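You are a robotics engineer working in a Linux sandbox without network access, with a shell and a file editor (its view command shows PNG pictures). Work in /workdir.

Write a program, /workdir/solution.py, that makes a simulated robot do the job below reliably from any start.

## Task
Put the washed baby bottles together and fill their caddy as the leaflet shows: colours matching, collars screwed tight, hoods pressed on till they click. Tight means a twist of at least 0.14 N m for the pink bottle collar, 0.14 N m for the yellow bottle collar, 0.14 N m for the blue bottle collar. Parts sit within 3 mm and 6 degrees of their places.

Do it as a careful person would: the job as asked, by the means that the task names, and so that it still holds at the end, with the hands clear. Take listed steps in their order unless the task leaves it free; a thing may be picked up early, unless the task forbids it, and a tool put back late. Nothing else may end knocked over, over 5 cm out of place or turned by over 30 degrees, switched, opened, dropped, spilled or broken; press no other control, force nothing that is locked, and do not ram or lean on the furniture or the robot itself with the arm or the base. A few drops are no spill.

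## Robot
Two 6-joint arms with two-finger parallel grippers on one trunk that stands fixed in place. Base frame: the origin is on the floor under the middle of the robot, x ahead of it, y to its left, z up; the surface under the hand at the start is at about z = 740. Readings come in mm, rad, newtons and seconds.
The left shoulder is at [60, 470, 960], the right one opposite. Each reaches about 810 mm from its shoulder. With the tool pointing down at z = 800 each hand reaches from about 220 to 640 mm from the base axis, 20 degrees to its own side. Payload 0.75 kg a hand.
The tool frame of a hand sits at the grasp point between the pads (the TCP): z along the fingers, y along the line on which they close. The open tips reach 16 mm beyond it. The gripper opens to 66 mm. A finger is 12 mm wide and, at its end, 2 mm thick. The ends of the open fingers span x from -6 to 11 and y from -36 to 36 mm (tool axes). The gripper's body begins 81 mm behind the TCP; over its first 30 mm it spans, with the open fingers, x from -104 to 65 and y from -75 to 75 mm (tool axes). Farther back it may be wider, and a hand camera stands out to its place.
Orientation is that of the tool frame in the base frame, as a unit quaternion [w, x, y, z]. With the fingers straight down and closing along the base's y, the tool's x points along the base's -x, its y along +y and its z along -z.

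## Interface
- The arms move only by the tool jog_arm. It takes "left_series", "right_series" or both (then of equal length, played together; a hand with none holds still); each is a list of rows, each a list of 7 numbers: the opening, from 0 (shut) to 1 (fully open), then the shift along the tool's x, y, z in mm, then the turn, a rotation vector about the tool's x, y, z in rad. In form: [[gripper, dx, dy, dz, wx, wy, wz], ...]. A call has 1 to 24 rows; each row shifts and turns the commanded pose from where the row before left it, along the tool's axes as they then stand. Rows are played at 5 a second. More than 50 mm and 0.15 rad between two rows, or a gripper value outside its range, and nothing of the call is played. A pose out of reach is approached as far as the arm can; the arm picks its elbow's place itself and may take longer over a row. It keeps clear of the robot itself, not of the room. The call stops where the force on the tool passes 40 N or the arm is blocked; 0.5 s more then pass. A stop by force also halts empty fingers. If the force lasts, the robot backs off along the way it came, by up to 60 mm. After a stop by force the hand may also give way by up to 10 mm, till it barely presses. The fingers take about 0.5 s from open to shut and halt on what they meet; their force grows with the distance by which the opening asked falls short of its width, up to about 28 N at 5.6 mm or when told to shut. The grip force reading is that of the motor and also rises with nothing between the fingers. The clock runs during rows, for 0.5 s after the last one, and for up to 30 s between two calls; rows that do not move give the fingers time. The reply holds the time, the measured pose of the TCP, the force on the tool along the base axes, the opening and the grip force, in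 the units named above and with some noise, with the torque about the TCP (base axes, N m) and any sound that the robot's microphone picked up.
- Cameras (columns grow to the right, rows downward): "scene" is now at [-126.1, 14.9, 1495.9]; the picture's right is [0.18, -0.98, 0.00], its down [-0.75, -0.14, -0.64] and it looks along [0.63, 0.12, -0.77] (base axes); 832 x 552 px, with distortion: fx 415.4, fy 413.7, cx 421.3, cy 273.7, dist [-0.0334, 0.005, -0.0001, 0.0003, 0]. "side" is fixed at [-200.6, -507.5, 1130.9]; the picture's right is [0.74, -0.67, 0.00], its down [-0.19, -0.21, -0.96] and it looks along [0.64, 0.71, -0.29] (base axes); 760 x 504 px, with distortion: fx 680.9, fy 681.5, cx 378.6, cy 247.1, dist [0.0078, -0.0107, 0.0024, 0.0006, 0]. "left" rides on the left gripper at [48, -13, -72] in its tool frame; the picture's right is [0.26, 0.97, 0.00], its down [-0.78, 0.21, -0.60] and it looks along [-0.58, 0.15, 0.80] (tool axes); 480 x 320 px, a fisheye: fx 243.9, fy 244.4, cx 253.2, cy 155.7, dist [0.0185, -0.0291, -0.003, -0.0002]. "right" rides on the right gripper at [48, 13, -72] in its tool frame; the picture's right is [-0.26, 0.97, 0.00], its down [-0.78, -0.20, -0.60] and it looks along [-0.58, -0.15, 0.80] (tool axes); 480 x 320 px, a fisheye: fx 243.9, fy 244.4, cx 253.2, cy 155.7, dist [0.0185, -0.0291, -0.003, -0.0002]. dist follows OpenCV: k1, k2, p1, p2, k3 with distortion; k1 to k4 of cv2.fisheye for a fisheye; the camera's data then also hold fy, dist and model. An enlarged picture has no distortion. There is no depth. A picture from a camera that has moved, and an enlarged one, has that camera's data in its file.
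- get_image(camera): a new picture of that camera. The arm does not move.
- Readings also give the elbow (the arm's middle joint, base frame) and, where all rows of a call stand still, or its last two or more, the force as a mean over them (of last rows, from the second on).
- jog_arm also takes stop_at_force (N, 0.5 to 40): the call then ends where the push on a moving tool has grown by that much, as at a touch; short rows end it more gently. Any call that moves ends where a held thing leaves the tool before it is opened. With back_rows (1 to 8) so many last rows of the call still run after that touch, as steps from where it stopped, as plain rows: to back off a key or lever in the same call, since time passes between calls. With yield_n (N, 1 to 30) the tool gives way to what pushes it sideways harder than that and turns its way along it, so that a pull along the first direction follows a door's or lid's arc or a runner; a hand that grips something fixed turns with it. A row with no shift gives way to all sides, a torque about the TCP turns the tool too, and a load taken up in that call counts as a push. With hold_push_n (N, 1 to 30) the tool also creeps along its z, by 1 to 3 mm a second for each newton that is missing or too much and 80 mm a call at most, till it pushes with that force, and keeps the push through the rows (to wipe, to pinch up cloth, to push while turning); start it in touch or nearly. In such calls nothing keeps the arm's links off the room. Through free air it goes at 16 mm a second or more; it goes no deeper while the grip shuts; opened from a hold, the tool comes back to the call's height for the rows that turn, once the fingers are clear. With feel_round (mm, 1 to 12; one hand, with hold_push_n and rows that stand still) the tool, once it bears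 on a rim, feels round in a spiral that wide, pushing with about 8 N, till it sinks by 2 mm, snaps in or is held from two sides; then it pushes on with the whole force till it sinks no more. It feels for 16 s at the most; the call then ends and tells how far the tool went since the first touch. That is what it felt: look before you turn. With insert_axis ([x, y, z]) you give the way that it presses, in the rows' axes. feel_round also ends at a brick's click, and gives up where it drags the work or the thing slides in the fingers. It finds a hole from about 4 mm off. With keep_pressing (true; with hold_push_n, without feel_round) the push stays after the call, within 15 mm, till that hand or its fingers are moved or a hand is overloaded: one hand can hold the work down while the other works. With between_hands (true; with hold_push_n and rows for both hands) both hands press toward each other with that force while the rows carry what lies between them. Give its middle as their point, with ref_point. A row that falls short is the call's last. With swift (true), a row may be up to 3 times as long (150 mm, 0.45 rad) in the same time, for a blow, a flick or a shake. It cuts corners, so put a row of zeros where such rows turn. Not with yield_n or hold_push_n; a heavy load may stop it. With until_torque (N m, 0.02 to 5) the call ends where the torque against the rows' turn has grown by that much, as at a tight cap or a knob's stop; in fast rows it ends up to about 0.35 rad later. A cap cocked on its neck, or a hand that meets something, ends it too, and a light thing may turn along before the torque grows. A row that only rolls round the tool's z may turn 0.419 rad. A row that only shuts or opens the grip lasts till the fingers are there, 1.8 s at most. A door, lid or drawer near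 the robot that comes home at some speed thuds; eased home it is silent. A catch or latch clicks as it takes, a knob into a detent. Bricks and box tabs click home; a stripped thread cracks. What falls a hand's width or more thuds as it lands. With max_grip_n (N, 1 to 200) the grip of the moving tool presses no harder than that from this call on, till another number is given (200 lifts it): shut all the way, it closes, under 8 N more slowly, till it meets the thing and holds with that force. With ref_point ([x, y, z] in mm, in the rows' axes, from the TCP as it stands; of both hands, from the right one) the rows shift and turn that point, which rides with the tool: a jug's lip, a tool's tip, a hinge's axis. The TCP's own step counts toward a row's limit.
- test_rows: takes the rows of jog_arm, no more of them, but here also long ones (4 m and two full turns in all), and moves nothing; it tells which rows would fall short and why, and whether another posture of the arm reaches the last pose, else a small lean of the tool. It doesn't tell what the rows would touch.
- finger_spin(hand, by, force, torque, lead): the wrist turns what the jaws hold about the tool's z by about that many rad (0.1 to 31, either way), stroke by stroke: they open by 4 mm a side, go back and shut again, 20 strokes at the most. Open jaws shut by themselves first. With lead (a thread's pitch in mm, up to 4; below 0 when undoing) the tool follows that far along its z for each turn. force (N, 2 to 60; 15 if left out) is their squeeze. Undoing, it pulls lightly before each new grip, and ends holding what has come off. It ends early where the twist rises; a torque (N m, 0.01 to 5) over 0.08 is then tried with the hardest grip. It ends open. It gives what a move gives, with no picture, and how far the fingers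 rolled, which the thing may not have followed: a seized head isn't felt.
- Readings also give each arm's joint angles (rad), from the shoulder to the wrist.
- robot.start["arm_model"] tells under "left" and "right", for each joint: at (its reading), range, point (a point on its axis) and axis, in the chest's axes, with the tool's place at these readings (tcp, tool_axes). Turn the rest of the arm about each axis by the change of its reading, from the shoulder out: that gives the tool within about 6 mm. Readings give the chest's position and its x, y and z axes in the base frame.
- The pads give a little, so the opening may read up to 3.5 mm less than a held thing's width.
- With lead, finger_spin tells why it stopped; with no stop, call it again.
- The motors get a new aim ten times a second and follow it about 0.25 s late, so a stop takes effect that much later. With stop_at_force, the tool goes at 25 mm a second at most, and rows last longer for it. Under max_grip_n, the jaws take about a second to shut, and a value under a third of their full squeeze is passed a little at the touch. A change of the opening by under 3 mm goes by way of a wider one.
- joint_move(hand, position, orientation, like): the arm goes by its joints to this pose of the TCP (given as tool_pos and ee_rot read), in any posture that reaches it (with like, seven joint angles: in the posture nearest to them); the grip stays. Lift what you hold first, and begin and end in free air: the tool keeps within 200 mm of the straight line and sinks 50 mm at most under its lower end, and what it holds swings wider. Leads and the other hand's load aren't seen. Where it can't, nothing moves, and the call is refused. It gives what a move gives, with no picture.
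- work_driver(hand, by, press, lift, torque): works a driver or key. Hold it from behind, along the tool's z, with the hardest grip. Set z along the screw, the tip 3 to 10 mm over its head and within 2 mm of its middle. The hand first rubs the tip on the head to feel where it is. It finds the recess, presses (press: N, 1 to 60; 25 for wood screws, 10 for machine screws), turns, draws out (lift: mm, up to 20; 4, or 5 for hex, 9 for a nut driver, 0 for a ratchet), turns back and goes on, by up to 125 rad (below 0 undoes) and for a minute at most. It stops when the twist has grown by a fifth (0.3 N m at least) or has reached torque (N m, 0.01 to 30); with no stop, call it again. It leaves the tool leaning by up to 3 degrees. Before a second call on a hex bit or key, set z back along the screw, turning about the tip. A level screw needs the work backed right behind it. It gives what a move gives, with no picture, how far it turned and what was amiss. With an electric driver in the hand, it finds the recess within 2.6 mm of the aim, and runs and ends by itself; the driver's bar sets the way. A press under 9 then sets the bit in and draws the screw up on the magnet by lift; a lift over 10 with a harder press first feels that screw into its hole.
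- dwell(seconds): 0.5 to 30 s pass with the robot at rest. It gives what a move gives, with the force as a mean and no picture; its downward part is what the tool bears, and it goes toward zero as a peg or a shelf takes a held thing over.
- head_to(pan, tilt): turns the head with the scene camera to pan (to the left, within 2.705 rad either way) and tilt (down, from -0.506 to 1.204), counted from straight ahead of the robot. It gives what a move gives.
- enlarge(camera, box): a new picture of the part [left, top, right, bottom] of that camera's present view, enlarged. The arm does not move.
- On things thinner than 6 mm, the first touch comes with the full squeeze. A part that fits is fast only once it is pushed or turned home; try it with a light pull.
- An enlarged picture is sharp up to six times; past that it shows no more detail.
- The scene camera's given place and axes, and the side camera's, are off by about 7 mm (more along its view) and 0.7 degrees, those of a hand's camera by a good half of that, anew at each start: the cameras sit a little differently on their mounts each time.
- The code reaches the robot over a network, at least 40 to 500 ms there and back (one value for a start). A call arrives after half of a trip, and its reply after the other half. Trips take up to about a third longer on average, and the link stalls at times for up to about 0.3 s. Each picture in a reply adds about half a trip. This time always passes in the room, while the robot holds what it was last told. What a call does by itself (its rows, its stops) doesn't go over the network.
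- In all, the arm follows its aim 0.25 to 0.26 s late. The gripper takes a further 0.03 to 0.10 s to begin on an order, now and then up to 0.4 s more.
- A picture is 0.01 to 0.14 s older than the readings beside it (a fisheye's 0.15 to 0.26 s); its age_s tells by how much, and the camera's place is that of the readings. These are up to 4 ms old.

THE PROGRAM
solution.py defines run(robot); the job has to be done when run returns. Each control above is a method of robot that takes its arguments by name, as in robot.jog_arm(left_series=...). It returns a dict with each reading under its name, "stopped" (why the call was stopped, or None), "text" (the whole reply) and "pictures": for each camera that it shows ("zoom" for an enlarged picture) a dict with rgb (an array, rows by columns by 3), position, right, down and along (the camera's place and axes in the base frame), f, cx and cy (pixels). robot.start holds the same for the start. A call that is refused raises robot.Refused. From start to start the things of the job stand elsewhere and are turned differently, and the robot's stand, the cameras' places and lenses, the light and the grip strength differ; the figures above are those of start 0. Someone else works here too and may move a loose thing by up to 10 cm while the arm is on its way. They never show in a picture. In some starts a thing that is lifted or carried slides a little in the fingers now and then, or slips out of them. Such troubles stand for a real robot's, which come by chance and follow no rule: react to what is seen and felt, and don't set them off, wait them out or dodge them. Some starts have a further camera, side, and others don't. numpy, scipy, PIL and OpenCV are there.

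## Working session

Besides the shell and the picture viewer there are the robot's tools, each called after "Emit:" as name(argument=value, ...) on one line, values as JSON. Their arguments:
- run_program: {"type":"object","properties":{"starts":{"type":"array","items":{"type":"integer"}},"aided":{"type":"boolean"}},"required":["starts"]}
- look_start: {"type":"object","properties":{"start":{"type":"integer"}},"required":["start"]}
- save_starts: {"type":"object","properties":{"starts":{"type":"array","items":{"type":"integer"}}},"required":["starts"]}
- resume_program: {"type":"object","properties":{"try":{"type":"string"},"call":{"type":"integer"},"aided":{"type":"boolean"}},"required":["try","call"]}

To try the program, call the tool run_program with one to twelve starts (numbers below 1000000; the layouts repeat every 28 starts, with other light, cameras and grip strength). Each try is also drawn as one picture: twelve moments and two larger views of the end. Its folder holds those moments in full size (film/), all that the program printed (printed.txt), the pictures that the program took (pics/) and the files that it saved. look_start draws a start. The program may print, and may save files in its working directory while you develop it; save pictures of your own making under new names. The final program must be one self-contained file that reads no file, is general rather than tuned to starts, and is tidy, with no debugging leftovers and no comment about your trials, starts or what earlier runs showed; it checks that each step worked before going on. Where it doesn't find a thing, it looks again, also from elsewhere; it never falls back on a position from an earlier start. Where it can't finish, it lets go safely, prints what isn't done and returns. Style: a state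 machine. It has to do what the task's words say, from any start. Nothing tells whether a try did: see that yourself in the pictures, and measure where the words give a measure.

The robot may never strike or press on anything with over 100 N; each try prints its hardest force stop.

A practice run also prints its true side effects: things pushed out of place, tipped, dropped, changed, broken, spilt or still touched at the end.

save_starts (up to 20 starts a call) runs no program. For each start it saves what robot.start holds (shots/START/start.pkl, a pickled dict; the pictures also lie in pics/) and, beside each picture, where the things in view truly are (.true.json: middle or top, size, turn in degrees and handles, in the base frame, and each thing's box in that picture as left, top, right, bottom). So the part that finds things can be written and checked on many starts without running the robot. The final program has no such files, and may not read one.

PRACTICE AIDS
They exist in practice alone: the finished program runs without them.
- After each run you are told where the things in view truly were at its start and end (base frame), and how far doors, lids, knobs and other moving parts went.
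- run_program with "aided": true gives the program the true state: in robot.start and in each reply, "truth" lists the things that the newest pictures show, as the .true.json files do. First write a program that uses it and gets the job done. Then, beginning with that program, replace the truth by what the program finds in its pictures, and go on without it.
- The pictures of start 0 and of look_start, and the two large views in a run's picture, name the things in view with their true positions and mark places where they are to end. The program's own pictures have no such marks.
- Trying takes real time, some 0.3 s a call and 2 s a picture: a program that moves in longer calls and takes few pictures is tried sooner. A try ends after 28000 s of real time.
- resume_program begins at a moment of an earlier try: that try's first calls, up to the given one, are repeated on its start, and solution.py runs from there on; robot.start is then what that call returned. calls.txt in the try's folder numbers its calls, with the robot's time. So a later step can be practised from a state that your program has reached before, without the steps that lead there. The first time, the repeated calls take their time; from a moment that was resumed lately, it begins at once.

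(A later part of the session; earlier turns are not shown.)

```bash
cd /workdir; cat src/e_world.py; cat src/c_parts.py
```

```text
from d_arm import *


# ------------------------------------------------------------ finding things

LIKE_PAINTS = (('pink',), ('blue',), ('yellow', 'orange'), ('green',))
ON_PLATES = ('bottle', 'brush', 'cup', 'tube')


def resting(kind, degrees, azimuth=0.0, level=TABLE):
    """The pose of a part at rest on a level, at an angle from upright."""
    tilt, (r, z) = np.radians(degrees), SHAPES[kind].profile.T
    return Pose(turn(Z * azimuth) @ turn(Y * tilt), Z * (level + (r * np.sin(tilt) - z * np.cos(tilt)).max()))


def resting_poses(kind, fallen):
    """Groups of poses in which a part may be found: as it is laid out and, if it may have fallen, all others."""
    groups = [[resting(kind, 180 if kind == 'bottle' else 0, 0, TABLE + PLATE)]] if kind in ON_PLATES else []
    for degrees in RESTING_TILTS[kind] if fallen else () if groups else (0,):
        azimuths = np.radians(range(0, 360 if degrees % 180 else 1, 15))
        groups.append([resting(kind, degrees, azimuth) for azimuth in azimuths])
    return groups


def covered(view, body, grow=1.15):
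    """The pixels that a body covers, as a mask."""
    mask = np.zeros(view.rgb.shape[:2], np.uint8)
    phi = np.linspace(0, 2 * np.pi, 16, endpoint=False)
    rings = [body.pose(np.column_stack([grow * r * np.cos(phi), grow * r * np.sin(phi), z + 0 * phi]))
             for r, z in body.shape.profile]
    for pair in zip(rings, rings[1:]):
        pixels = np.clip(view.project(np.vstack(pair)), -5000, 5000)
        cv2.fillConvexPoly(mask, cv2.convexHull(np.round(pixels).astype(np.int32)), 1)
    return mask


def merit_of(body):
    return body.match * body.support ** 0.25


def trial_fit(view, body, spread, scenery, reach=10):
    """Fit a body by itself, with the camera held fixed."""
    frame = body.frame
    frame.belief = Belief()
    frame.slots = frame.belief.add(spread)
    fit(frame.belief, [view], [body], (reach, max(reach // 2, 4), 3, 2), scenery)
    return body


def resting_fits(view, pixel, kind, paint, fallen, scenery):
    """Bodies of a kind that rest where a pixel points and that fit the picture."""
    shape, fits = SHAPES[kind], []
    for poses in resting_poses(kind, fallen):
        guesses = []
        for pose in poses:
            middle = pose(Z * MIDDLES[kind])
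            spot = view.on_level(pixel, middle[2])[0]
            body, scale = Body(shape, paint, Frame(pose.shifted(spot - middle))), view.scale_at(spot)
            hiding = list(scenery)
            if kind == 'brush' and len(poses) == 1:
                hiding.append(Body(SHAPES['socket'], 'white', Frame(Pose(), body.frame)))
            reach = max(1.2 * shape.radius, 18) if len(poses) == 1 else 0.7 * shape.bound
            shift, merit = best_shift(view, [body], int(np.clip(reach * scale, 5, 150)), hiding)
            body.frame.rest = pose.shifted(view.on_level(pixel + shift, middle[2])[0] - middle)
            guesses.append((merit, body, scale, hiding))
        for merit, body, scale, hiding in sorted(guesses, key=lambda guess: -guess[0])[:5]:
            if merit > 0.2:
                trial_fit(view, body, spreads((8, 8, 0.3), (0, 0, 10)), hiding, int(np.clip(4 * scale, 4, 10)))
                if fallen and 0.3 < body.match < 0.8:
                    leaning = trial_fit(view, Body(shape, paint, Frame(body.pose)), spreads((6, 6, 4), 10), hiding)
                    body = leaning if leaning.match > body.match + 0.15 else body
                if body.match > 0.45 and body.support * 3 / scale > 2 * shape.radius and within_reach(body.middle):
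                    fits.append(body)
    return fits


def within_reach(spot):
    return 200 < spot[0] < 715 and min(norm((spot - shoulder)[:2]) for shoulder in SHOULDER.values()) < 780


def detect(view, wanted, known):
    """Bodies like the wanted parts in a picture, besides the known ones: a list of (kind, body)."""
    found = []
    for paints in LIKE_PAINTS:
        looks = sorted({(part.kind, part.paint, part.fallen) for part in wanted if part.paint in paints})
        if not looks:
            continue
        mask = (np.max([view.share(paint) for paint in paints], axis=0) > 0.5).astype(np.uint8)
        mask = cv2.morphologyEx(mask, cv2.MORPH_CLOSE, np.ones((3, 3), np.uint8))
        for body in known:
            mask &= 1 - covered(view, body)
        attempts = 0
        while attempts < 4 + 4 * len(looks):
            depth = cv2.distanceTransform(mask, cv2.DIST_L2, 3)
            v, u = np.unravel_index(depth.argmax(), depth.shape)
            pixel = np.array([u, v], float)
            spot = view.on_level(pixel, TABLE + 25)[0]
            scale = view.scale_at(spot)
            if depth[v, u] < max(2.5 * scale, 1.5):
                break
            cv2.circle(mask, (int(u), int(v)), int(depth[v, u] + 6 * scale) + 1, 0, -1)
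            if within_reach(spot):
                attempts += 1
                trials = [(look[0], body) for look in looks for body in resting_fits(view, pixel, *look, known)]
                if trials:
                    found.append(max(trials, key=lambda trial: merit_of(trial[1])))
                    mask &= 1 - covered(view, found[-1][1])
    return found


# ------------------------------------------------------------ what is known

IN_HAND = spreads((1.5, 0.5, 1.5), (1, 3, 1))


class Part(Body):
    """A part of the set. Its place is 'lost', 'table', 'hand' or 'caddy'.

    surveyed: the head has seen it at this place. fallen: it may lie in any way.
    level: how high it should sit on its base by now. fast: it is tight, or has clicked.
    failures, missed: how often work on it went wrong, and how often it was searched for in vain.
    ways_tried: how the hands have tried to take it from this place.
    """

    def __init__(self, kind, paint, belief):
        super().__init__(SHAPES[kind], paint, Frame(Pose(), None, belief, belief.add(np.zeros(6))))
        self.kind, self.place = kind, 'lost'
        self.points = shape_points(self.shape)
        self.surveyed = self.fallen = self.fast = self.done = False
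        self.level = self.start_level = THREAD_START if kind == 'collar' else SEATS.get(kind)
        self.failures, self.missed, self.ways_tried = 0, 0, []

    def __str__(self):
        return self.kind if self.kind in ('teat', 'brush') else f'{self.paint} {self.kind}'

    @property
    def holder(self):
        return self.frame.parent if self.place == 'hand' else None

    @property
    def astray(self):
        """Whether the last picture should have shown the part, and did not."""
        return self.visible - self.blind > 25 and self.agreement < 0.3

    def put(self, place, pose, spread, parent=None):
        """From now on the part is about at this pose, and rides with the parent frame."""
        self.place, self.frame.parent = place, parent
        self.surveyed, self.missed, self.ways_tried = False, 0, []
        self.frame.rest = pose if parent is None else parent.pose.inv() @ pose
        self.frame.belief.fade(self.frame.slots, 0.0, spread)

    def lose(self, fallen=False):
        self.put('lost', self.pose, np.zeros(6))
        self.fallen |= fallen

    def loosen(self, shift, tilt=0.0):
        self.frame.belief.loosen(self.frame.slots, spreads(shift, tilt))


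class World:
    """The parts, and the looking that keeps their places and the arms' errors up to date."""

    def __init__(self, link):
        self.link, self.belief = link, link.belief
        names = [(kind, colour) for kind in ('cup', 'bottle', 'collar', 'hood') for colour in COLOURS]
        names += [('teat', 'orange')] * len(COLOURS) + [('tube', 'green'), ('brush', 'green')]
        self.parts = [Part(kind, paint, self.belief) for kind, paint in names]
        self.fixtures, self.plates = [], []
        self.caddy = Frame(Pose(), None, self.belief, self.belief.add(np.zeros(6)))
        self.head = self.belief.add(spreads((5, 5, 9), 0.6))
        self.casts = {camera: [] for camera in ('scene', *link.arms)}
        self.overview = None

    def all(self, kind, paint=None):
        return [p for p in self.parts if p.kind == kind and paint in (None, p.paint)]

    def part(self, kind, paint=None):
        return self.all(kind, paint)[0]

    def at(self, place):
        return [p for p in self.parts if p.place == place]

    @property
    def located(self):
        return [p for p in self.parts if p.place != 'lost']

    def clearance(self, points, ignore=(), extra=()):
        """The least distance of points from what stands on the table, as far as 40 mm."""
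        low, high = points.min(0), points.max(0)
        gaps = [40.0]
        for body in (*self.located, *self.fixtures, *self.plates, *extra):
            if body not in ignore and not isinstance(body.frame.parent, Arm):
                middle = body.middle
                if norm(middle - np.clip(middle, low, high)) < body.shape.bound + 40:
                    gaps.append(body.distance(points).min())
        return min(gaps)

    # -- pictures

    def view(self, camera, box=None):
        picture = self.link.picture(camera, box)
        cast = table_gains(picture['rgb'])
        if cast is not None:
            self.casts[camera].append(cast)
        gains = np.median(self.casts[camera], axis=0) if self.casts[camera] else 1.0
        arm = self.link.arms.get(camera)
        frame = arm.camera if arm else Frame(Pose(), Frame(given_pose(picture)), self.belief, self.head)
        view = View(picture, frame, gains)
        for other in self.link.arms.values():
            view.blockers += other.fingers() + ([] if other is arm else other.bulk())
        return view

    def turn_head(self, toward):
        way = toward - given_pose(self.link.robot.start['pictures']['scene']).p
        self.link.call('head_to', pan=float(np.arctan2(way[1], way[0])), tilt=float(np.arctan2(-way[2], norm(way[:2]))))
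        self.belief.fade(self.head, 0.97, spreads((5, 5, 9), 0.6))
        self.overview = self.view('scene')

    def close_up(self, low, high):
        """An enlarged scene picture of a box in the room."""
        pixels = self.overview.project(box_points(low, high, 1000))
        middle, half = (pixels.min(0) + pixels.max(0)) / 2, np.ptp(pixels, axis=0) / 2
        size = self.overview.size
        half = size * np.clip((half / size).max(), 1 / 12, 1 / 2)
        middle = np.clip(middle, half, size - half)
        return self.view('scene', [*(middle - half), *(middle + half)])

    # -- keeping track

    def calibrate_camera(self, arm):
        """Find how a hand camera sits on its mount from the open fingers."""
        view = self.view(arm.side)
        view.blockers = []
        fit(self.belief, [view], arm.fingers()[:2], (25, 18, 12, 8, 5, 3, 2, 2))

    def observe(self, view):
        """Correct the belief by a picture, unless most of what it should show is not there."""
        for part in self.located:
            part.loosen((0.05, 0.05, 0))
            part.visible = part.support = part.blind = 0
        bodies = [p for p in self.located if view.shows(view.project(p.middle), -40)[0]]
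        scenery = [*self.fixtures, *self.located]
        prior = align(self.belief, view, bodies, scenery)
        fit(self.belief, [view], bodies, scenery=scenery, prior=prior)
        if sum(p.astray for p in bodies) > sum(p.match > 0.5 for p in bodies):
            self.belief.restore(prior)

    def watch(self, view):
        """Observe a picture from the head, and follow the caddy if it has been moved."""
        self.observe(view)
        if self.caddy_match() < 0.5:
            self.find_caddy()
            self.observe(view)

    def refit(self, view, part):
        """Try other ways in which a part may sit where it is. Take one that fits clearly better, and tell so."""
        others = [body for body in (*self.located, *self.fixtures) if body is not part]
        local, parent = part.frame.local, part.frame.parent
        if part.place == 'table':
            pixel = view.project(part.pose(Z * MIDDLES[part.kind]))[0]
            trials = resting_fits(view, pixel, part.kind, part.paint, part.fallen, others)
            spread = spreads(3, 3) if part.fallen else spreads((3, 3, 0.3), 0)
        else:
            if part.place == 'hand':
                down, spread = parent.pose.R.T @ -Z * [1, 0, 1], IN_HAND
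                poses = [local.shifted(slide * down) for slide in (-12, -6, 0, 4, 8, 12, 17, 23, 29, 35)]
                poses += [local.turned(turn(Y * np.radians(tip)), Z * 8).shifted(slide * down)
                          for slide in (0, 8) for tip in (12, -12, 28, -28)]
            else:
                spread = spreads((1.5, 1.5, 2), 4)
                poses = [Pose(None, Z * (part.level + rise)) for rise in (0, 6, 14, 28)]
                poses += [Pose(turn(0.3 * axis), Z * (part.level + rise))
                          for axis in (X, Y, -X, -Y) for rise in (5, 14)]
            trials = [trial_fit(view, Body(part.shape, part.paint, Frame(pose, Frame(parent.pose))), 2 * spread, others)
                      for pose in poses]
        best = max(trials, key=merit_of, default=None)
        note('refit', part, round(part.match, 2), best and round(best.match, 2))
        if best is None or best.match < max(part.match + (0.05 if part.fallen else 0.15), 0.4):
            return False
        part.put(part.place, best.pose, spread, parent)
        self.observe(view)
        return True

    def survey(self, bands=(450, 170, -110)):
        """Look over the table with the head; what is no longer where it was counts as lost. Gives the pictures."""
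        views = [self.close_up((250, y - 170, TABLE), (700, y + 170, TABLE + 60)) for y in bands]
        for view in views:
            self.watch(view)
            for part in self.at('table'):
                part.surveyed |= part.match > 0.5
                if part.surveyed and part.astray:
                    note('astray', part, part.visible, part.blind, part.support)
                    part.lose()
        return views

    def search(self, views):
        """Find lost parts in pictures."""
        for _ in range(2):
            found = [f for view in views for f in detect(view, self.at('lost'), [*self.located, *self.fixtures])]
            for kind, body in sorted(found, key=lambda f: -merit_of(f[1])):
                free = all(norm((p.middle - body.middle)[:2]) > 0.8 * (p.shape.radius + body.shape.radius)
                           for p in self.located if p.place != 'hand')
                for part in [p for p in self.at('lost') if free and (p.kind, p.paint) == (kind, body.paint)][:1]:
                    part.put('table', body.pose, spreads((30, 30, 3 if part.fallen else 0.3), (0, 0, 10)))
                    note('found', part, part.middle.round(), part.pose.z.round(2), round(body.match, 2))
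                    if kind in ('brush', 'bottle') and not part.fallen:
                        self.add_fixture(part)
            self.join_cups()
            if not found:
                return
            fit(self.belief, views, self.located, (3, 2, 2), self.fixtures)

    # -- the drying board and the caddy

    def add_fixture(self, part):
        """Note the peg or the socket that a part stands on."""
        foot = part.pose.inv() @ Pose(None, [*part.pose.p[:2], TABLE + PLATE])
        shape = SHAPES['socket' if part.kind == 'brush' else 'peg']
        self.fixtures.append(Body(shape, 'white', Frame(foot, part.frame)))

    def leave_fixtures(self, part):
        for fixture in self.fixtures:
            if fixture.frame.parent is part.frame:
                fixture.frame = Frame(fixture.pose)

    def join_cups(self):
        """Once two cups are found, tie all of them to the caddy's frame."""
        cups = self.all('cup') + self.all('tube')
        seen = [cup for cup in cups if cup.place == 'table']
        if len(seen) >= 2:
            way, middle = np.polyfit([CADDY_PLACES[cup.paint] for cup in seen], [cup.pose.p for cup in seen], 1)
            self.caddy.rest = Pose(swing(Y, way * [1, 1, 0]), middle)
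            self.belief.fade(self.caddy.slots, 0.0, spreads((30, 30, 0.3), (0, 0, 3)))
            for cup in cups:
                pose = self.caddy.pose @ Pose(None, Y * CADDY_PLACES[cup.paint])
                cup.put('caddy', pose, spreads((0.3, 0.6, 0.1), 0), self.caddy)
            self.plates = [Body(SHAPES['plate'], None, Frame(Pose(None, [0, y, -PLATE]), self.caddy))
                           for y in np.linspace(-130, 90, 6)]

    def shake_caddy(self):
        """Allow for a small shift of the caddy after it was touched."""
        self.belief.loosen(self.caddy.slots, spreads((1, 1, 0), (0, 0, 0.3)))

    def caddy_astray(self):
        """Whether the last picture should have shown the caddy, and showed none of it."""
        parts = self.at('caddy')
        return sum(p.astray for p in parts) >= 2 and not any(p.support > 15 and p.match > 0.6 for p in parts)

    def caddy_match(self):
        """How well the caddy, with what stands in it, agreed with the last picture; 1 if little of it showed."""
        parts = self.at('caddy')
        shown = sum(p.visible - p.blind for p in parts)
        return sum(p.support for p in parts) / shown if shown > 60 else 1.0

    def find_caddy(self):
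        """Look for the caddy round its last place, and take a new place if it fits clearly better."""
        was, trials = self.caddy.pose, []
        view = self.close_up(was.p - [170, 270, 0], was.p + [170, 270, 130])
        self.observe(view)
        match, rest, saved = self.caddy_match(), self.caddy.rest, self.belief.save()
        self.belief.fade(self.caddy.slots, 0.0, spreads((5, 5, 0.3), (0, 0, 5)))
        for yaw in np.radians(range(-40, 41, 5)):
            self.caddy.rest = was.turned(turn(Z * yaw), was.p)
            shift, merit = best_shift(view, self.at('caddy'), int(125 * view.scale_at(was.p)))
            trials.append((merit, Pose(self.caddy.rest.R, view.on_level(view.project(was.p) + shift, was.p[2])[0])))
        self.caddy.rest = max(trials, key=lambda trial: trial[0])[1]
        self.observe(view)
        note('caddy', was.p.round(), self.caddy.pose.p.round(), round(match, 2), round(self.caddy_match(), 2))
        if self.caddy_match() < match + 0.15:
            self.caddy.rest = rest
            self.belief.restore(saved)
from b_vision import *


# ------------------------------------------------------------- the bottle set

TABLE = 740.0
PLATE = 8.0
COLOURS = ('pink', 'yellow', 'blue')

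SHAPES = {
    'bottle': Shape([(0, 0), (23.2, 0), (26, 4.2), (26.1, 10.3), (26.1, 76.6), (19, 89), (19, 105), (15, 105),
                     (15, 89), (0, 89)], white=(0, 1, 2, 4, 5, 6, 7, 8), unseen=(7, 8)),
    'teat': Shape([(0, 0), (13.5, 0), (13.5, 3.3), (18.5, 3.3), (18.5, 5.7), (13.5, 5.9), (13.5, 16.2), (10.2, 22.6),
                   (5, 26.4), (5.4, 34.5), (3.6, 39), (0, 39)], unseen=(0, 1)),
    'collar': Shape([(20, 13.5), (20, 0), (23.6, 0), (23.6, 15), (18.8, 15), (18.8, 20.2), (17.6, 21.5), (14.4, 21.5),
                     (14.4, 13.5), (20, 13.5)], unseen=(0,)),
    'hood': Shape([(0, 0), (22.4, 0), (21.4, 33.8), (16, 42), (0, 42)]),
    'brush': Shape([(0, 0), (5.5, 0), (6.55, 2), (6.95, 61), (3.5, 70), (1.3, 70), (1.3, 83), (6.5, 84), (3, 114),
                    (0, 114)], white=(5, 6, 7, 8), unseen=(4, 5, 6, 7, 8)),
    'cup': Shape([(30, 0), (31.9, 0), (31.9, 31), (30.5, 32), (27.1, 27), (27, 0), (30, 0)]),
    'tube': Shape([(10, 0), (11.5, 0), (11.5, 30), (9.8, 31), (7.8, 28), (7.8, 0), (10, 0)]),
    'peg': Shape([(0, 0), (8, 0), (8, 44), (0, 44)]),
    'plate': Shape([(0, 0), (46, 0), (46, PLATE), (0, PLATE)]),
    'finished': Shape([(0, 0), (26, 0), (26, 152), (0, 152)]),
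    'socket': Shape([(10, 0), (11, 0), (11, 25), (8.5, 25), (8.5, 0), (10, 0)]),
}
# The height of the middle of a part's paint, and the angles from upright at which it can rest, the best first.
MIDDLES = {'bottle': 45.0, 'teat': 12.0, 'collar': 10.0, 'hood': 21.0, 'brush': 45.0, 'cup': 16.0, 'tube': 15.0}
RESTING_TILTS = {'bottle': (0, 90, 180), 'teat': (0, 114.5), 'collar': (0, 90, 180), 'hood': (0, 91.7, 180),
                 'brush': (90,), 'cup': (), 'tube': ()}
# Places along the caddy, counted from its middle cup toward the pink one.
CADDY_PLACES = {'pink': 85.0, 'yellow': 0.0, 'blue': -85.0, 'green': -145.0}
# How high above the foot of its bottle, or the floor of its cup, the foot of each part ends.
SEATS = {'bottle': 0.0, 'teat': 102.0, 'collar': 94.7, 'hood': 109.7, 'brush': 0.0}
THREAD_START, THREAD_PITCH = 100.8, 3.0
LEDGE, RING_WIDTH = 15.0, 37.6


def finger_shapes(sign):
    """The tapered blade and the knuckle of one finger, in tool axes with the jaws shut."""
    mirror = [1, sign, 1]
    blade = [(7.7, 0, 17.1), (-2.1, 0, 17.1), (7.7, 2.2, 17.1), (-2.1, 2.2, 17.1),
             (22.5, 6.7, -55), (-27.3, 6.7, -55), (22.5, 31.9, -55), (-27.3, 31.9, -55)]
    knuckle = [(x, y, z) for x in (-27, 30) for y in (5, 38) for z in (-30, -75)]
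    return (Wedge(np.array(blade) * mirror, [(0, 1, 1), (1, 5, 0.5), (2, 6, 0.45)]),
            Wedge(np.array(knuckle) * mirror))


FINGERS = {sign: finger_shapes(sign) for sign in (-1, 1)}


def box_points(low, high, step=9.0):
    """Points on the faces of a box."""
    grid = np.stack(np.meshgrid(*[np.linspace(a, b, int((b - a) / step) + 2) for a, b in zip(low, high)]), -1)
    grid = grid.reshape(-1, 3)
    return grid[((grid == low) | (grid == high)).any(1)]


def finger_points(sign):
    """Points on a finger, which tapers from the palm to its tip."""
    tip, root = box_points((-4, 0, 17), (9, 2.5, 17), 99), box_points((-35, 8, -81), (30, 42, -81), 99)
    corners = np.vstack([tip + s * (root - tip) for s in np.linspace(0, 1, 15)])
    return np.unique(np.vstack([corners * [share, sign, 1] for share in (1, 0.5, 0)]), axis=0)


FINGER_POINTS = {sign: finger_points(sign) for sign in (-1, 1)}
PALM_BOXES = (((-35, -75, -111), (35, 75, -81)), ((-104, -25, -170), (-35, 25, -81)),
              ((35, -28, -111), (66, 28, -64)), ((-40, -40, -230), (45, 40, -111)))
PALM_POINTS = np.vstack([box_points(low, high, 13) for low, high in PALM_BOXES])
PALM_SHAPES = [Wedge(box_points(low, high, 999)) for low, high in PALM_BOXES]
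LINK_SHAPE = Wedge(box_points((-40, -40, -30), (40, 40, 330), 999))


def hand_points(width):
    """Points on the outside of a gripper, in tool axes."""
    return np.vstack([PALM_POINTS] + [FINGER_POINTS[sign] + [0, sign * width / 2, 0] for sign in (-1, 1)])


def shape_points(shape):
    """Points on the outside of a part."""
    phi = np.linspace(0, 2 * np.pi, 14, endpoint=False)
    return np.vstack([np.column_stack([shape.radius * np.cos(phi), shape.radius * np.sin(phi), z + 0 * phi])
                      for z in np.linspace(0, shape.height, int(shape.height / 12) + 2)])
```

```bash
cd /workdir; ls runs | tail -8; ls runs/030_start112; grep -n -E '^[A-Z_]+:|Traceback|NO SLIDE|^The |^Not|^All|^==' runs/030_start112/log.txt | head -120; cat dev/stub_slide.py
```

```text
028_start122
029_start112
029_start117
029_start51
030_start105
030_start112
030_start117
030_start51
calls.txt
ck
film
film.png
lags.txt
log.txt
ov
pics
printed.txt
solution.py
720:TIGHTEN: the left fingers have slid off what they pressed on
1199:PICK: the pink hood is not where it was
1512:All is done.
"""Practice only: makes the fingers slide off the first collar, to try the recovery."""
import sys; sys.path[:0]=['/workdir/dev']
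from harness import *
tighten=Job.tighten; done=[]
def rough(job):
    state=tighten(job)
    if not done:
        done.append(1); job.part.fast=False
        for k in range(9):
            job.left.push(26,5,0.0); job.left.push(26,12,0.4,until_torque=0.15)
        print('NO SLIDE'); job.part.fast=True
    return state
Job.tighten=rough
def run(robot): go(robot)
```

```bash
cd /workdir; sed -n 680,800p runs/030_start112/log.txt | cut -c1-200 | grep -v '^truth' | head -120; ls runs/030_start112/pics | wc -l; cat dev/harness.py
```

```text
   #348 t584 jog_a l n24  p[498.2 190.7 895.4] w57.8 g0.0 F[ 1.1 -1.6 -2.6] Mz-0.02  
   #349 t589 jog_a l n23  p[499.4 190.7 896.3] w57.8 g0.1 F[11.8 -8.6  0.6] Mz-0.01  
  look350 0.6s pcup0.7 ycup0.6 bcup0.7 pbot0.8 ybot0.6 bbot0.9 ycol0.6 otea0.9 otea0.6 otea1.0
  truth caddy [494.0, 196.0, 856.0] tilt 0 vs 2 err [ 3.6 -4.2  1.4] rel [ 1.8 -1.1  1.3] m0.61  ('yaws', [-13.0, -2.0])
   #351 t591 jog_a l n4  p[500.1 191.5 881.5] w57.8 g0.0 F[ 1.7 -0.6  3.7] Mz0.0  
   #352 t593 jog_a l n4 {'max_grip_n': 200} p[499.3 191.7 879.9] w36.1 g28.9 F[ 4.  -2.1  5.2] Mz0.06  
     regrip 96.1 [-0.2  0.1 98.2] width 36.1 [1.1 0.2 1.3]
   #353 t596 jog_a l n12 {'hold_push_n': 5, 'until_torque': 0.3} p[498.8 190.7 879. ] w36.1 g28.5 F[-0.9  0.1  6. ] Mz0.05  
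     turned 2.38 0.06 [  0.4  -0.9 130.5]
     == TIGHTEN yellow collar
CHECKPOINT 353 TIGHTEN
   #354 t598 jog_a l n6 {'hold_push_n': 23} p[502.6 189.9 879.3] w36.1 g28.6 F[-0.7 -0.7 24. ] Mz0.13  
     turned bear [  4.2  -1.6 130.8]
   #355 t605 jog_a l n24 {'hold_push_n': 23, 'until_torque': 0.21000000000000002} p[501.5 193.3 875.9] w36.1 g28.9 F[-3.2  1.4 25.3] Mz0.34  
     turned twist 1.94 0.3 [  3.1   1.8 127.4] None
   #356 t605 joint l n0  p[499.1 191.2 877.1] w36.1 g28.2 F[-7.9  5.7  0.1] Mz-0.1  
   #357 t607 jog_a l n3  p[497.1 191.3 877. ] w58.2 g0.0 F[-10.1   7.1  -0.9] Mz-0.1  
   #358 t612 jog_a l n24  p[499.  192.1 892.9] w58.2 g0.1 F[ 0.2 -0.3 -3.6] Mz-0.08  
   #359 t616 jog_a l n18  p[499.4 191.6 893.4] w58.2 g0.1 F[11.7 -7.7 -0.3] Mz0.01  
  look360 1.0s pcup0.7 ycup0.8 bcup0.7 pbot0.8 ybot0.7 bbot0.9 ycol0.7 otea0.9 otea0.7 otea1.0 gbru0.9
  truth caddy [494.0, 196.0, 854.0] tilt 0 vs 2 err [ 3.5 -4.5  1.4] rel [ 1.4 -1.2  1.3] m0.65  ('yaws', [-75.0, 96.0])
   #361 t620 jog_a l n5  p[497.9 191.4 879.3] w58.2 g0.1 F[ 1.5 -1.   4. ] Mz-0.01  
   #362 t621 jog_a l n4 {'max_grip_n': 200} p[498.2 191.2 879. ] w35.7 g28.9 F[-3.2  2.6  5.3] Mz0.03  
     regrip 94.7 [-0.3  0.1 96.2] width 35.7 [ 0.  -0.1  1.8]
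   #363 t623 jog_a l n6 {'hold_push_n': 26} p[503.4 186.1 877.2] w35.7 g28.9 F[ 2.1 -2.6 25.9] Mz0.01  
     turned bear [  5.   -5.2 128.7]
   #364 t624 jog_a l n24 {'hold_push_n': 26, 'until_torque': 0.21000000000000002} p[499.4 187.8 875.8] w35.5 g27.7 F[0.  0.1 3. ] Mz-0.03 stopped in row 4 (left hand): the torque grew by the amount as
     turned twist -2.56 -0.02 [  1.1  -3.5 127.3] stopped in row 4 (left hand): the torque grew by the amount asked; the commanded pose is now the measured one
   #365 t626 jog_a l n6 {'hold_push_n': 26} p[501.9 181.6 876.7] w35.5 g28.1 F[-4.3 -0.3 28.5] Mz0.14  
   #366 t628 jog_a l n13 {'hold_push_n': 26, 'until_torque': 0.15} p[502.2 179.7 877.2] w35.5 g28.5 F[-2.7  2.5  3. ] Mz-0.02 stopped in row 4 (left hand): the torque grew by the amount asked; the com
   #367 t629 jog_a l n6 {'hold_push_n': 26} p[504.9 176.  877.6] w35.5 g28.0 F[-6.4  2.5 28.6] Mz0.09  
   #368 t631 jog_a l n13 {'hold_push_n': 26, 'until_torque': 0.15} p[505.7 176.1 878. ] w35.5 g28.3 F[ 2.  -0.9  4.4] Mz-0.16 stopped in row 4 (left hand): the torque grew by the amount asked; the com
   #369 t632 jog_a l n6 {'hold_push_n': 26} p[510.8 174.4 879.4] w35.5 g27.7 F[-9.4  6.9 26.6] Mz0.05  
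   #370 t634 jog_a l n13 {'hold_push_n': 26, 'until_torque': 0.15} p[512.3 174.4 880.4] w35.5 g28.2 F[1.9 0.2 4. ] Mz-0.06 stopped in row 4 (left hand): the torque grew by the amount asked; the comman
   #371 t636 jog_a l n6 {'hold_push_n': 26} p[521.1 172.1 882.2] w30.0 g29.1 F[-13.9  10.3  24.3] Mz0.06  
   #372 t637 jog_a l n13 {'hold_push_n': 26, 'until_torque': 0.15} p[523.6 171.3 882.6] w30.0 g28.4 F[-1.9  0.8  4.1] Mz0.16 stopped in row 4 (left hand): the torque grew by the amount asked; the comm
   #373 t639 jog_a l n6 {'hold_push_n': 26} p[538.8 166.  881.5] w23.5 g28.3 F[-4.4  3.8 18.1] Mz0.21  
   #374 t640 jog_a l n13 {'hold_push_n': 26, 'until_torque': 0.15} p[543.8 161.6 880.9] w19.9 g28.2 F[-0.9  0.2  2.8] Mz0.11 stopped in row 5 (left hand): the torque grew by the amount asked; the comm
   #375 t642 jog_a l n6 {'hold_push_n': 26} p[560.5 158.9 879.3] w15.3 g29.0 F[-7.5  5.7 19.3] Mz0.18  
   #376 t647 jog_a l n13 {'hold_push_n': 26, 'until_torque': 0.15} p[562.2 155.  819.9] w0.0 g22.3 F[-9.4  5.7  4.6] Mz0.03  heard: thud
TIGHTEN: the left fingers have slid off what they pressed on
     == RECOVER yellow collar
CHECKPOINT 376 RECOVER
   #378 t648 joint l n0  p[561.8 155.  819.8] w0.0 g22.5 F[-1.5  0.9 -0.8] Mz-0.05  
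   #379 t649 jog_a l n4  p[563.6 155.7 823.1] w17.0 g0.1 F[ 5.  -3.4  0.6] Mz-0.01  
   #380 t651 jog_a l n6  p[547.5 165.2 873.7] w17.0 g0.0 F[11.7 -8.  -3.6] Mz0.04  
     == CHOOSE yellow collar
CHECKPOINT 380 CHOOSE
  look383 0.5s pcup0.3 ycup0.2 pbot0.3 ybot0.7 ycol0.5 otea0.2 otea0.6 gbru1.0
  truth caddy [503.0, 200.0, 854.0] tilt 0 vs 2 err [-4.7 -8.5  1.9] rel [-0.6  0.1  1.9] m0.48  ('yaws', [-89.0, 139.0])
  look383 1.0s pcup0.3 ycup0.2 bcup0.2 pbot0.3 ybot0.5 bbot0.2 pcol0.9 ycol0.4 bcol0.9 otea0.2 otea0.6 otea0.2 gtub0.1 gbru0.9
  truth caddy [503.0, 200.0, 854.0] tilt 0 vs 2 err [-4.7 -8.5  1.9] rel [-6.7 -2.4  2. ] m0.38  ('yaws', [-89.0, 139.0])
  look384 1.1s pcup0.3 ycup0.1 bcup0.2 pbot0.3 ybot0.5 bbot0.2 pcol0.9 ycol0.4 bcol0.9 otea0.2 otea0.7 otea0.2 gtub0.0 gbru1.0
  truth caddy [503.0, 200.0, 854.0] tilt 0 vs 2 err [-4.7 -8.5  1.9] rel [-6.7 -2.4  2. ] m0.40  ('yaws', [-89.0, 139.0])
  look384 0.9s pcup0.7 ycup0.9 bcup0.9 pbot0.7 ybot0.9 bbot0.7 pcol0.9 ycol0.7 bcol0.9 otea0.4 otea0.7 otea0.9 gtub0.8 gbru1.0
  truth caddy [503.0, 200.0, 854.0] tilt 0 vs 2 err [ 0.7 -2.5  2. ] rel [-1.7  0.8  2. ] m0.75  ('yaws', [-89.0, 139.0])
     caddy [499. 191. 748.] [504. 198. 748.] 0.35 0.81
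  look384 0.8s pcup0.6 ycup0.9 bcup0.8 pbot0.7 ybot0.9 bbot0.7 pcol0.9 ycol0.8 bcol0.9 otea0.4 otea0.9 otea0.9 gtub0.8 gbru0.9
  truth caddy [503.0, 200.0, 854.0] tilt 0 vs 2 err [ 0.8 -2.6  2. ] rel [-1.7  0.6  2. ] m0.75  ('yaws', [-89.0, 139.0])
  look384 0.6s ycup1.0 bcup0.9 ybot0.9 bbot0.6 pcol0.9 ycol0.8 bcol1.0 phoo1.0 yhoo1.0 bhoo1.0 otea0.8 otea1.0 gtub0.8
  truth caddy [503.0, 200.0, 854.0] tilt 0 vs 2 err [ 0.7 -2.6  2. ] rel [-1.2  0.5  2.6] m0.84  ('yaws', [-89.0, 139.0])
     == CHECK yellow collar
CHECKPOINT 384 CHECK
  look385 0.9s pcup0.9 ycup0.9 bcup0.6 pbot0.9 ybot0.8 bbot1.0 otea0.0 otea1.0 gtub0.8
  truth caddy [503.0, 200.0, 854.0] tilt 0 vs 2 err [ 0.8 -2.6  1.9] rel [-2.1  0.9  1.8] m0.00  ('yaws', [-89.0, 139.0])
     refit yellow collar 0.0 0.5
  look385 1.0s pcup0.9 ycup0.9 bcup0.6 pbot0.9 ybot0.8 bbot1.0 otea0.0 otea1.0 gtub0.8
  truth caddy [503.0, 200.0, 854.0] tilt 0 vs 16 err [ 2.6 -4.1  3.8] rel [-0.2 -0.6  3.7] m0.25  ('yaws', [-89.0, 139.0])
     sits [-1.5 -1.  99. ] 16.5 0.25
   #386 t667 jog_a l n22  p[ 269.1  438.4 1010.4] w17.0 g0.0 F[ 5.7 -0.8  1.3] Mz-0.02  
  look387 1.0s pcup0.6 ycup0.9 bcup0.7 pbot0.7 ybot0.7 bbot0.6 ycol0.5 bcol0.9 otea0.2 otea1.0 otea0.9 gtub0.8
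  truth caddy [503.0, 200.0, 854.0] tilt 0 vs 14 err [ 2.2 -3.8  2.1] rel [-0.  -0.7  2.1] m0.54  ('yaws', [-89.0, 139.0])
     refit yellow collar 0.54 0.99
  look387 1.2s pcup0.6 ycup0.9 bcup0.7 pbot0.7 ybot0.7 bbot0.6 ycol1.0 bcol0.9 otea0.2 otea1.0 otea0.9 gtub0.8
  truth caddy [503.0, 200.0, 854.0] tilt 0 vs 1 err [-0.3 -3.7  2.2] rel [-2.5 -0.7  2.2] m0.99  ('yaws', [-89.0, 139.0])
     sits [-1.6 -1.1 97. ] 0.6 0.99
     == SCREW yellow collar
CHECKPOINT 387 SCREW
     == TIGHTEN yellow collar
CHECKPOINT 387 TIGHTEN
   #388 t676 jog_a l n24  p[495.5 214.6 940.2] w65.7 g0.1 F[-9.7  5.1 -1.1] Mz0.04  
   #389 t677 jog_a l n3  p[503.7 197.1 927. ] w65.7 g0.0 F[-11.    7.4  -2. ] Mz-0.03  
  look390 0.6s pcup0.8 ycup0.6 bcup0.6 pbot0.8 ybot0.9 bbot0.9 ycol0.9 otea0.2 otea1.0 otea0.9 gbru0.9
  truth caddy [503.0, 200.0, 854.0] tilt 0 vs 1 err [ 1.6 -3.2  0.4] rel [-0.9  0.1  0.3] m0.95  ('yaws', [-89.0, 139.0])
   #391 t680 jog_a l n8  p[503.8 197.  893.8] w65.7 g0.0 F[ 0.8 -1.3  3.8] Mz0.05  
  look392 0.9s pcup0.9 ycup0.7 bcup0.5 pbot0.6 ybot0.9 bbot0.9 ycol1.0 otea0.0 otea1.0 otea0.9 gbru1.0
  truth caddy [503.0, 200.0, 854.0] tilt 0 vs 0 err [ 1.5 -3.  -0.2] rel [-0.8  0.2 -0.4] m0.98  ('yaws', [-89.0, 139.0])
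   #393 t683 jog_a l n5  p[504.5 197.1 879.4] w65.7 g0.1 F[ 1.  -0.6  3. ] Mz0.05  
   #394 t684 jog_a l n2  p[504.3 197.1 876.8] w65.7 g0.1 F[-0.8  0.6  3.4] Mz0.05  
   #395 t686 jog_a l n4 {'max_grip_n': 200} p[505.4 197.8 876.1] w35.7 g28.7 F[ 8.8 -4.5  7.4] Mz0.06  
     regrip 94.7 [-0.  -0.1 94.6] width 35.7 [ 0.9  0.7 -1.1]
   #396 t688 jog_a l n6 {'hold_push_n': 23} p[505.7 195.7 875.9] w35.7 g29.5 F[-3.7  1.2 24.6] Mz0.08  
     turned bear [  1.1  -1.3 127.4]
   #397 t692 jog_a l n24 {'hold_push_n': 23, 'until_torque': 0.21000000000000002} p[504.7 197.4 875.5] w35.7 g29.0 F[ 1.1 -1.5  4.3] Mz-0.12 stopped in row 18 (left hand): the torque grew by the amoun
     turned twist -1.28 -0.12 [  0.    0.4 127.1] stopped in row 18 (left hand): the torque grew by the amount asked; the commanded pose is now the measured one
     == RELEASE yellow collar
CHECKPOINT 397 RELEASE
   #398 t692 joint l n0  p[505.1 197.5 876.7] w35.7 g28.9 F[-8.2  5.6 -2.1] Mz-0.02  
   #399 t694 jog_a l n4  p[504.8 197.7 876.7] w63.6 g0.0 F[-8.2  6.1 -0.2] Mz-0.05  
   #400 t696 jog_a l n5  p[503.9 196.5 934.8] w63.6 g0.0 F[ 4.5 -2.  -4. ] Mz-0.03  
     == CHECK yellow collar
CHECKPOINT 400 CHECK
  look401 0.5s pcup0.6 ycup0.6 bcup0.4 pbot0.6 ybot0.9 bbot0.9 ycol0.9 otea0.2 otea1.0
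  truth caddy [501.0, 202.0, 854.0] tilt 0 vs 2 err [ 3.  -4.1 -0.5] rel [ 0.2 -0.6 -0.7] m0.92  ('yaws', [-98.0, 56.0])
     sits [-0.2  0.1 94.3] 1.5 0.93
     == CHOOSE yellow collar
CHECKPOINT 401 CHOOSE
  look404 0.4s pcup0.7 ycup0.9 pbot0.7 ybot0.4 ycol0.9 otea0.3 otea0.9 gbru1.0
  truth caddy [501.0, 202.0, 854.0] tilt 0 vs 2 err [ 3.2 -3.9 -1. ] rel [ 0.2 -0.4 -1. ] m0.95  ('yaws', [-98.0, 56.0])
  look404 0.7s pcup0.7 ycup0.9 bcup0.8 pbot0.7 ybot0.4 bbot0.7 pcol0.9 ycol0.9 bcol0.9 otea0.3 otea1.0 otea0.9 gtub0.9 gbru0.9
  truth caddy [501.0, 202.0, 854.0] tilt 0 vs 2 err [ 3.2 -3.8 -1.1] rel [ 0.6 -0.5 -1.1] m0.90  ('yaws', [-98.0, 56.0])
  look404 0.5s ycup1.0 bcup0.8 ybot0.3 bbot0.7 pcol0.9 ycol1.0 bcol0.9 phoo1.0 yhoo1.0 bhoo1.0 otea0.9 otea1.0 gtub0.9
  truth caddy [501.0, 202.0, 854.0] tilt 0 vs 2 err [ 3.2 -3.8 -1.2] rel [ 1.2 -0.6 -0.6] m0.98  ('yaws', [-98.0, 56.0])
     == PICK blue collar
CHECKPOINT 404 PICK
     plan right 2.1 [49.  5.] False
   #405 t702 jog_a l n14  p[ 268.1  438.3 1011.2] w63.6 g0.1 F[ 4.5 -1.8  3. ] Mz0.05  
   #406 t706 jog_a r n17  p[442.1 -30.7 836.5] w65.9 g0.0 F[-11.4 -14.4   1. ] Mz-0.07  
  look407 0.7s bcup0.7 bbot0.5 pcol0.7 bcol1.0 phoo0.9 yhoo0.9 otea0.9 gtub0.8
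  truth table [448.0, -22.0, 751.0] tilt 0 vs 0 err [ 2.1 -2.7 -0.6] rel [-0.1  0.3  0.3] m0.98  
604
import sys; sys.path[:0]=['/workdir/dev']
from util import *
import g_job, traceback
from g_job import *
def save_job(job,name):
    link,world=job.link,job.world
    c,o,r=link.__dict__.pop('call',None),world.__dict__.pop('observe',None),link.robot; link.robot=None
    os.makedirs('ck',exist_ok=True); pickle.dump(job,open(f'ck/{link.count}.pkl','wb')); link.robot=r; link.call=c; world.observe=o
    print('CHECKPOINT',link.count,name)
def things(r):
    T=r.get('truth') or []; return T['things'] if isinstance(T,dict) else T
def watch(job):
    """Log the true pose of the present part beside the believed one, and the joint lags."""
    link,world=job.link,job.world; call=link.call; observe=world.observe; last=[[]]; lags=open('lags.txt','w')
    def c(name,**a):
        r=call(name,**a)
        if name in('get_image','enlarge'): last[0]=things(r)
        if name=='jog_arm' and 'hold_push_n' not in a:
            arm=link.arms['left' if 'left_series' in a else 'right']; qa=solve_joints(arm.aim,arm.side,arm.q)
            if qa is not None: lags.write(json.dumps([link.count,arm.side,len(a[arm.side+'_series']),*[list(np.round(v,5)) for v in(qa,arm.q,arm.goal)]])+'\n'); lags.flush()
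        return r
    def o(view,*a,**k):
        r=observe(view,*a,**k); p=job.part
        if p is not None:
            C=[t for t in last[0] if t['name']==true_name(p)]
            if C:
                t=min(C,key=lambda t:norm(t['centre']-p.middle)); e=p.middle-t['centre']
                others=[q.middle-u['centre'] for q in world.located if q is not p and q.kind!='teat' and q.visible>20 for u in last[0] if u['name']==true_name(q)]
                rel=e-np.median(others,axis=0) if others else e*np.nan
                print(f"  truth {p.place} {t['centre']} tilt {t['tilt']} vs {np.degrees(angle_between(p.pose.z,Z)):.0f} err {e.round(1)} rel {rel.round(1)} m{p.match:.2f}",(p.frame.local.p.round(1),p.frame.local.z.round(2)) if p.place=='hand' else '',('yaws',[u['yaw'] for u in last[0] if p.paint in u['name'] and 'hood' not in u['name']]) if p.kind=='collar' and p.place=='caddy' else '')
        return r
    link.call=c; world.observe=o
def go(robot,resume=None,stop=None,patch=None):
    sys.stdout=Tee()
    if resume: job=pickle.load(open(resume,'rb')); job.link.robot=robot
    else: job=g_job.Job(robot)
    trace(job.link); spy(job.world)
    watch(job)
    def note(*w):
        print('    ',*w)
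        if w[0]=='==':
            if getattr(job.link,'count',0): save_job(job,w[1])
            if w[1]=='RECOVER':
                Image.fromarray(job.link.picture('scene',[200,100,650,400])['rgb']).save(f'ov/{job.link.count:04d}_trouble.jpg')
            if stop and stop(job): raise SystemExit
    for m in list(sys.modules.values()):
        if getattr(m,'__file__',None) and '/workdir/src' in m.__file__: m.note=note
    if patch: patch(job)
    try: job.run()
    except SystemExit: pass
    except Exception: print(traceback.format_exc())
def load(run,call):
    """A checkpoint, and the last picture of a hand camera taken at that pose."""
    import glob
    job=pickle.load(open(f'/workdir/runs/{run}/ck/{call}.pkl','rb')); return job
def picture_of(run,name):
    f=f'/workdir/runs/{run}/pics/{name}'; d=json.load(open(f+'.json')); d['rgb']=np.array(Image.open(f+'.png').convert('RGB')); return d
def hand_view(job,run,side):
    import glob
    arm=job.link.arms[side]; eye=(arm.reading@arm.camera.rest).p
    fs=[f for f in glob.glob(f'/workdir/runs/{run}/pics/*_{side}.json') if 'true' not in f]
    f=min(fs,key=lambda f:norm(json.load(open(f))['position']-eye)); d=picture_of(run,os.path.basename(f)[:-5])
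    v=View(d,arm.camera,np.median(job.world.casts[side],axis=0)); v.blockers=arm.fingers(); return v
def later_views(job,run,side,count):
    """The next pictures of a hand camera after a checkpoint; the arm is set to each in turn."""
    import glob
    arm=job.link.arms[side]; eye=(arm.reading@arm.camera.rest).p
    fs=sorted(glob.glob(f'/workdir/runs/{run}/pics/*_{side}.json'),key=lambda f:int(os.path.basename(f).split('_')[0]))
    k=int(np.argmin([norm(json.load(open(f))['position']-eye) for f in fs]))
    for f in fs[k+1:k+1+count]:
        d=picture_of(run,os.path.basename(f)[:-5]); reading=given_pose(d)@arm.camera.rest.inv()
        arm.q=solve_joints(reading,side,arm.q); arm.refine(reading); arm.forget_play(0.5)
        v=View(d,arm.camera,np.median(job.world.casts[side],axis=0)); v.blockers=arm.fingers(); yield v
```

View /workdir/runs/030_start112/film.png

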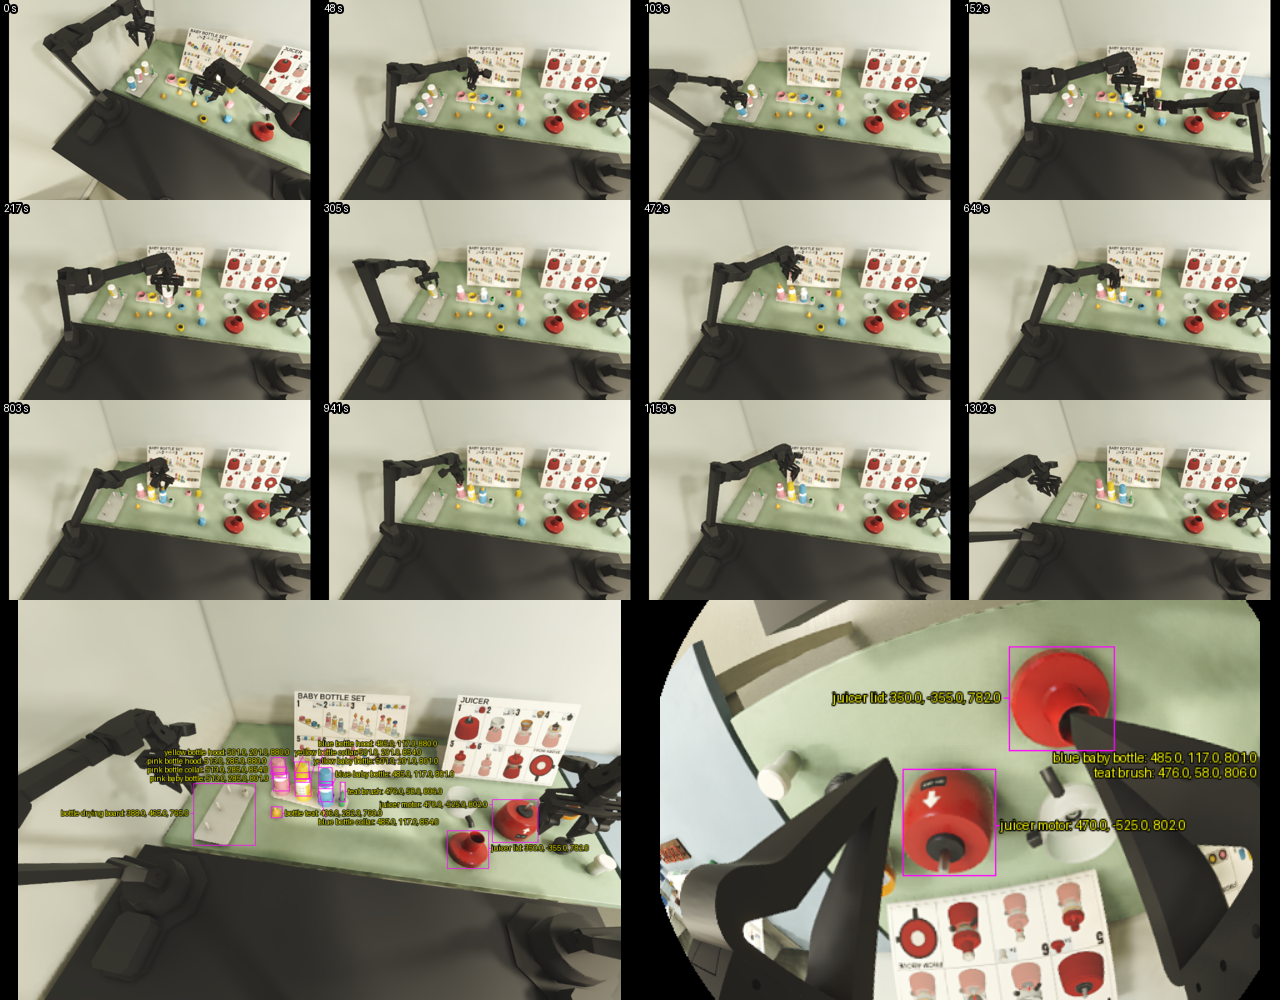

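```bash
cd /workdir; grep -n -A14 'def match\|def agreement' src/b_vision.py; grep -n 'def spy' -A28 dev/util.py; sed -n '/^def fit/,/^def /p' src/b_vision.py
```

```text
308:    def match(self):
309-        """Share of the visible outline that was found in the pictures."""
310-        return self.support / max(self.visible, 8)
311-
312-    @property
313:    def agreement(self):
314-        """The same, leaving out where there is no contrast to be had or something dark is in the way."""
315-        return self.support / max(self.visible - self.blind, 8)
316-
317-    def distance(self, points):
318-        """How far points are from the cylinder round the body."""
319-        local = self.pose.inv()(points)
320-        out = np.hypot(local[:, 0], local[:, 1]) - self.shape.radius
321-        over = np.maximum(local[:, 2] - self.shape.height, -local[:, 2])
322-        return np.hypot(np.maximum(out, 0), np.maximum(over, 0)) + np.minimum(np.maximum(out, over), 0)
323-
324-    def hides(self, points, eye):
325-        back = self.pose.inv()
326-        start = back(points)
327-        way = back(eye) - start
35:def spy(world):
36-    """Save an overlay of each observed picture."""
37-    os.makedirs('ov',exist_ok=True); plain=world.observe; count=[0]; link=world.link
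38-    def observe(view,*a,**k):
39-        t0=time.process_time(); r=plain(view,*a,**k); count[0]=link.count
40-        txt=' '.join(f'{p.paint[0]}{p.kind[:3]}{p.match:.1f}' for p in world.located if p.visible>8)
41-        print(f'  look{count[0]} {time.process_time()-t0:.1f}s',txt)
42-        Image.fromarray(overlay(view,world.located,world.fixtures,2 if view.size[0]<600 else 1,str(count[0]))).save(f'ov/{count[0]:04d}.jpg',quality=80)
43-        return r
44-    world.observe=observe
45-from f_moves import *
46-D=np.radians
47-def dd(a,b): return a.offset_to(b)*[1,1,1,57.3,57.3,57.3]
48-class Tee:
49-    def __init__(s): s.f=open('log.txt','w')
50-    def write(s,t): s.f.write(t); s.f.flush()
51-    def flush(s): pass
52-def trace(link):
53-    plain=link.call; n=[getattr(link,'count',0)]
54-    def call(name,**a):
55-        r=plain(name,**a); n[0]+=1; link.count=n[0]
56-        if name in('get_image','enlarge'): return r
57-        side=a.get('hand') or ('left' if 'left_series' in a else 'right' if 'right_series' in a else None)
58-        extra={k:v for k,v in a.items() if k not in('left_series','right_series','hand','position','orientation','like')}
59-        txt=r['text']; import re
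60-        rest=[l for l in txt.split('\n') if l.strip() and not re.match(r'\s*(t:|left_|right_|left joints|right joints|chest|head pan|truth)',l)]
61-        if side:
62-            arm=link.arms[side]
63-            print(f"   #{n[0]} t{r['t']:.0f} {name[:5]} {side[0]} n{len(a.get(side+'_series',[]))} {extra or ''} p{arm.pose.p.round(1)} w{arm.width} g{arm.squeeze} F{arm.force} Mz{arm.moment[2]}",r['stopped'] or '',' | '.join(rest)[:400])
def fit(belief, views, bodies, reaches=(6, 4, 3, 2, 2), scenery=(), prior=None):
    """Correct the belief till the bodies' edges lie on those in the pictures."""
    prior = prior or belief.save()
    for reach in reaches:
        found = []
        for view in views:
            for index, body in enumerate(bodies):
                contour = visible_contour(view, body, [*bodies, *scenery])
                use = contour[3] | (reach <= 3)
                if not use.any():
                    continue
                point, pixel, normal, outline, white = (v[use] for v in contour)
                gap, trust, alike = find_edges(view, body, pixel, normal, outline, white, reach)
                weight = trust * min(1, 60 / max(trust.sum(), 1)) / (1 + reach / 4) ** 2
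                found.append((pixel_rows(belief, view, body, point, normal), gap, weight,
                              np.where(outline, index, -1), trust > 0.15, alike))
        if not found:
            break
        rows, gap, weight, owner, trusted, alike = (np.concatenate(v) for v in zip(*found))
        close = trusted & (np.abs(belief.correct(prior, rows, gap, weight, reach)) < 1.2)
        for index, body in enumerate(bodies):
            mine = owner == index
            body.visible, body.support, body.blind = mine.sum(), (mine & close).sum(), (mine & alike & ~close).sum()
```

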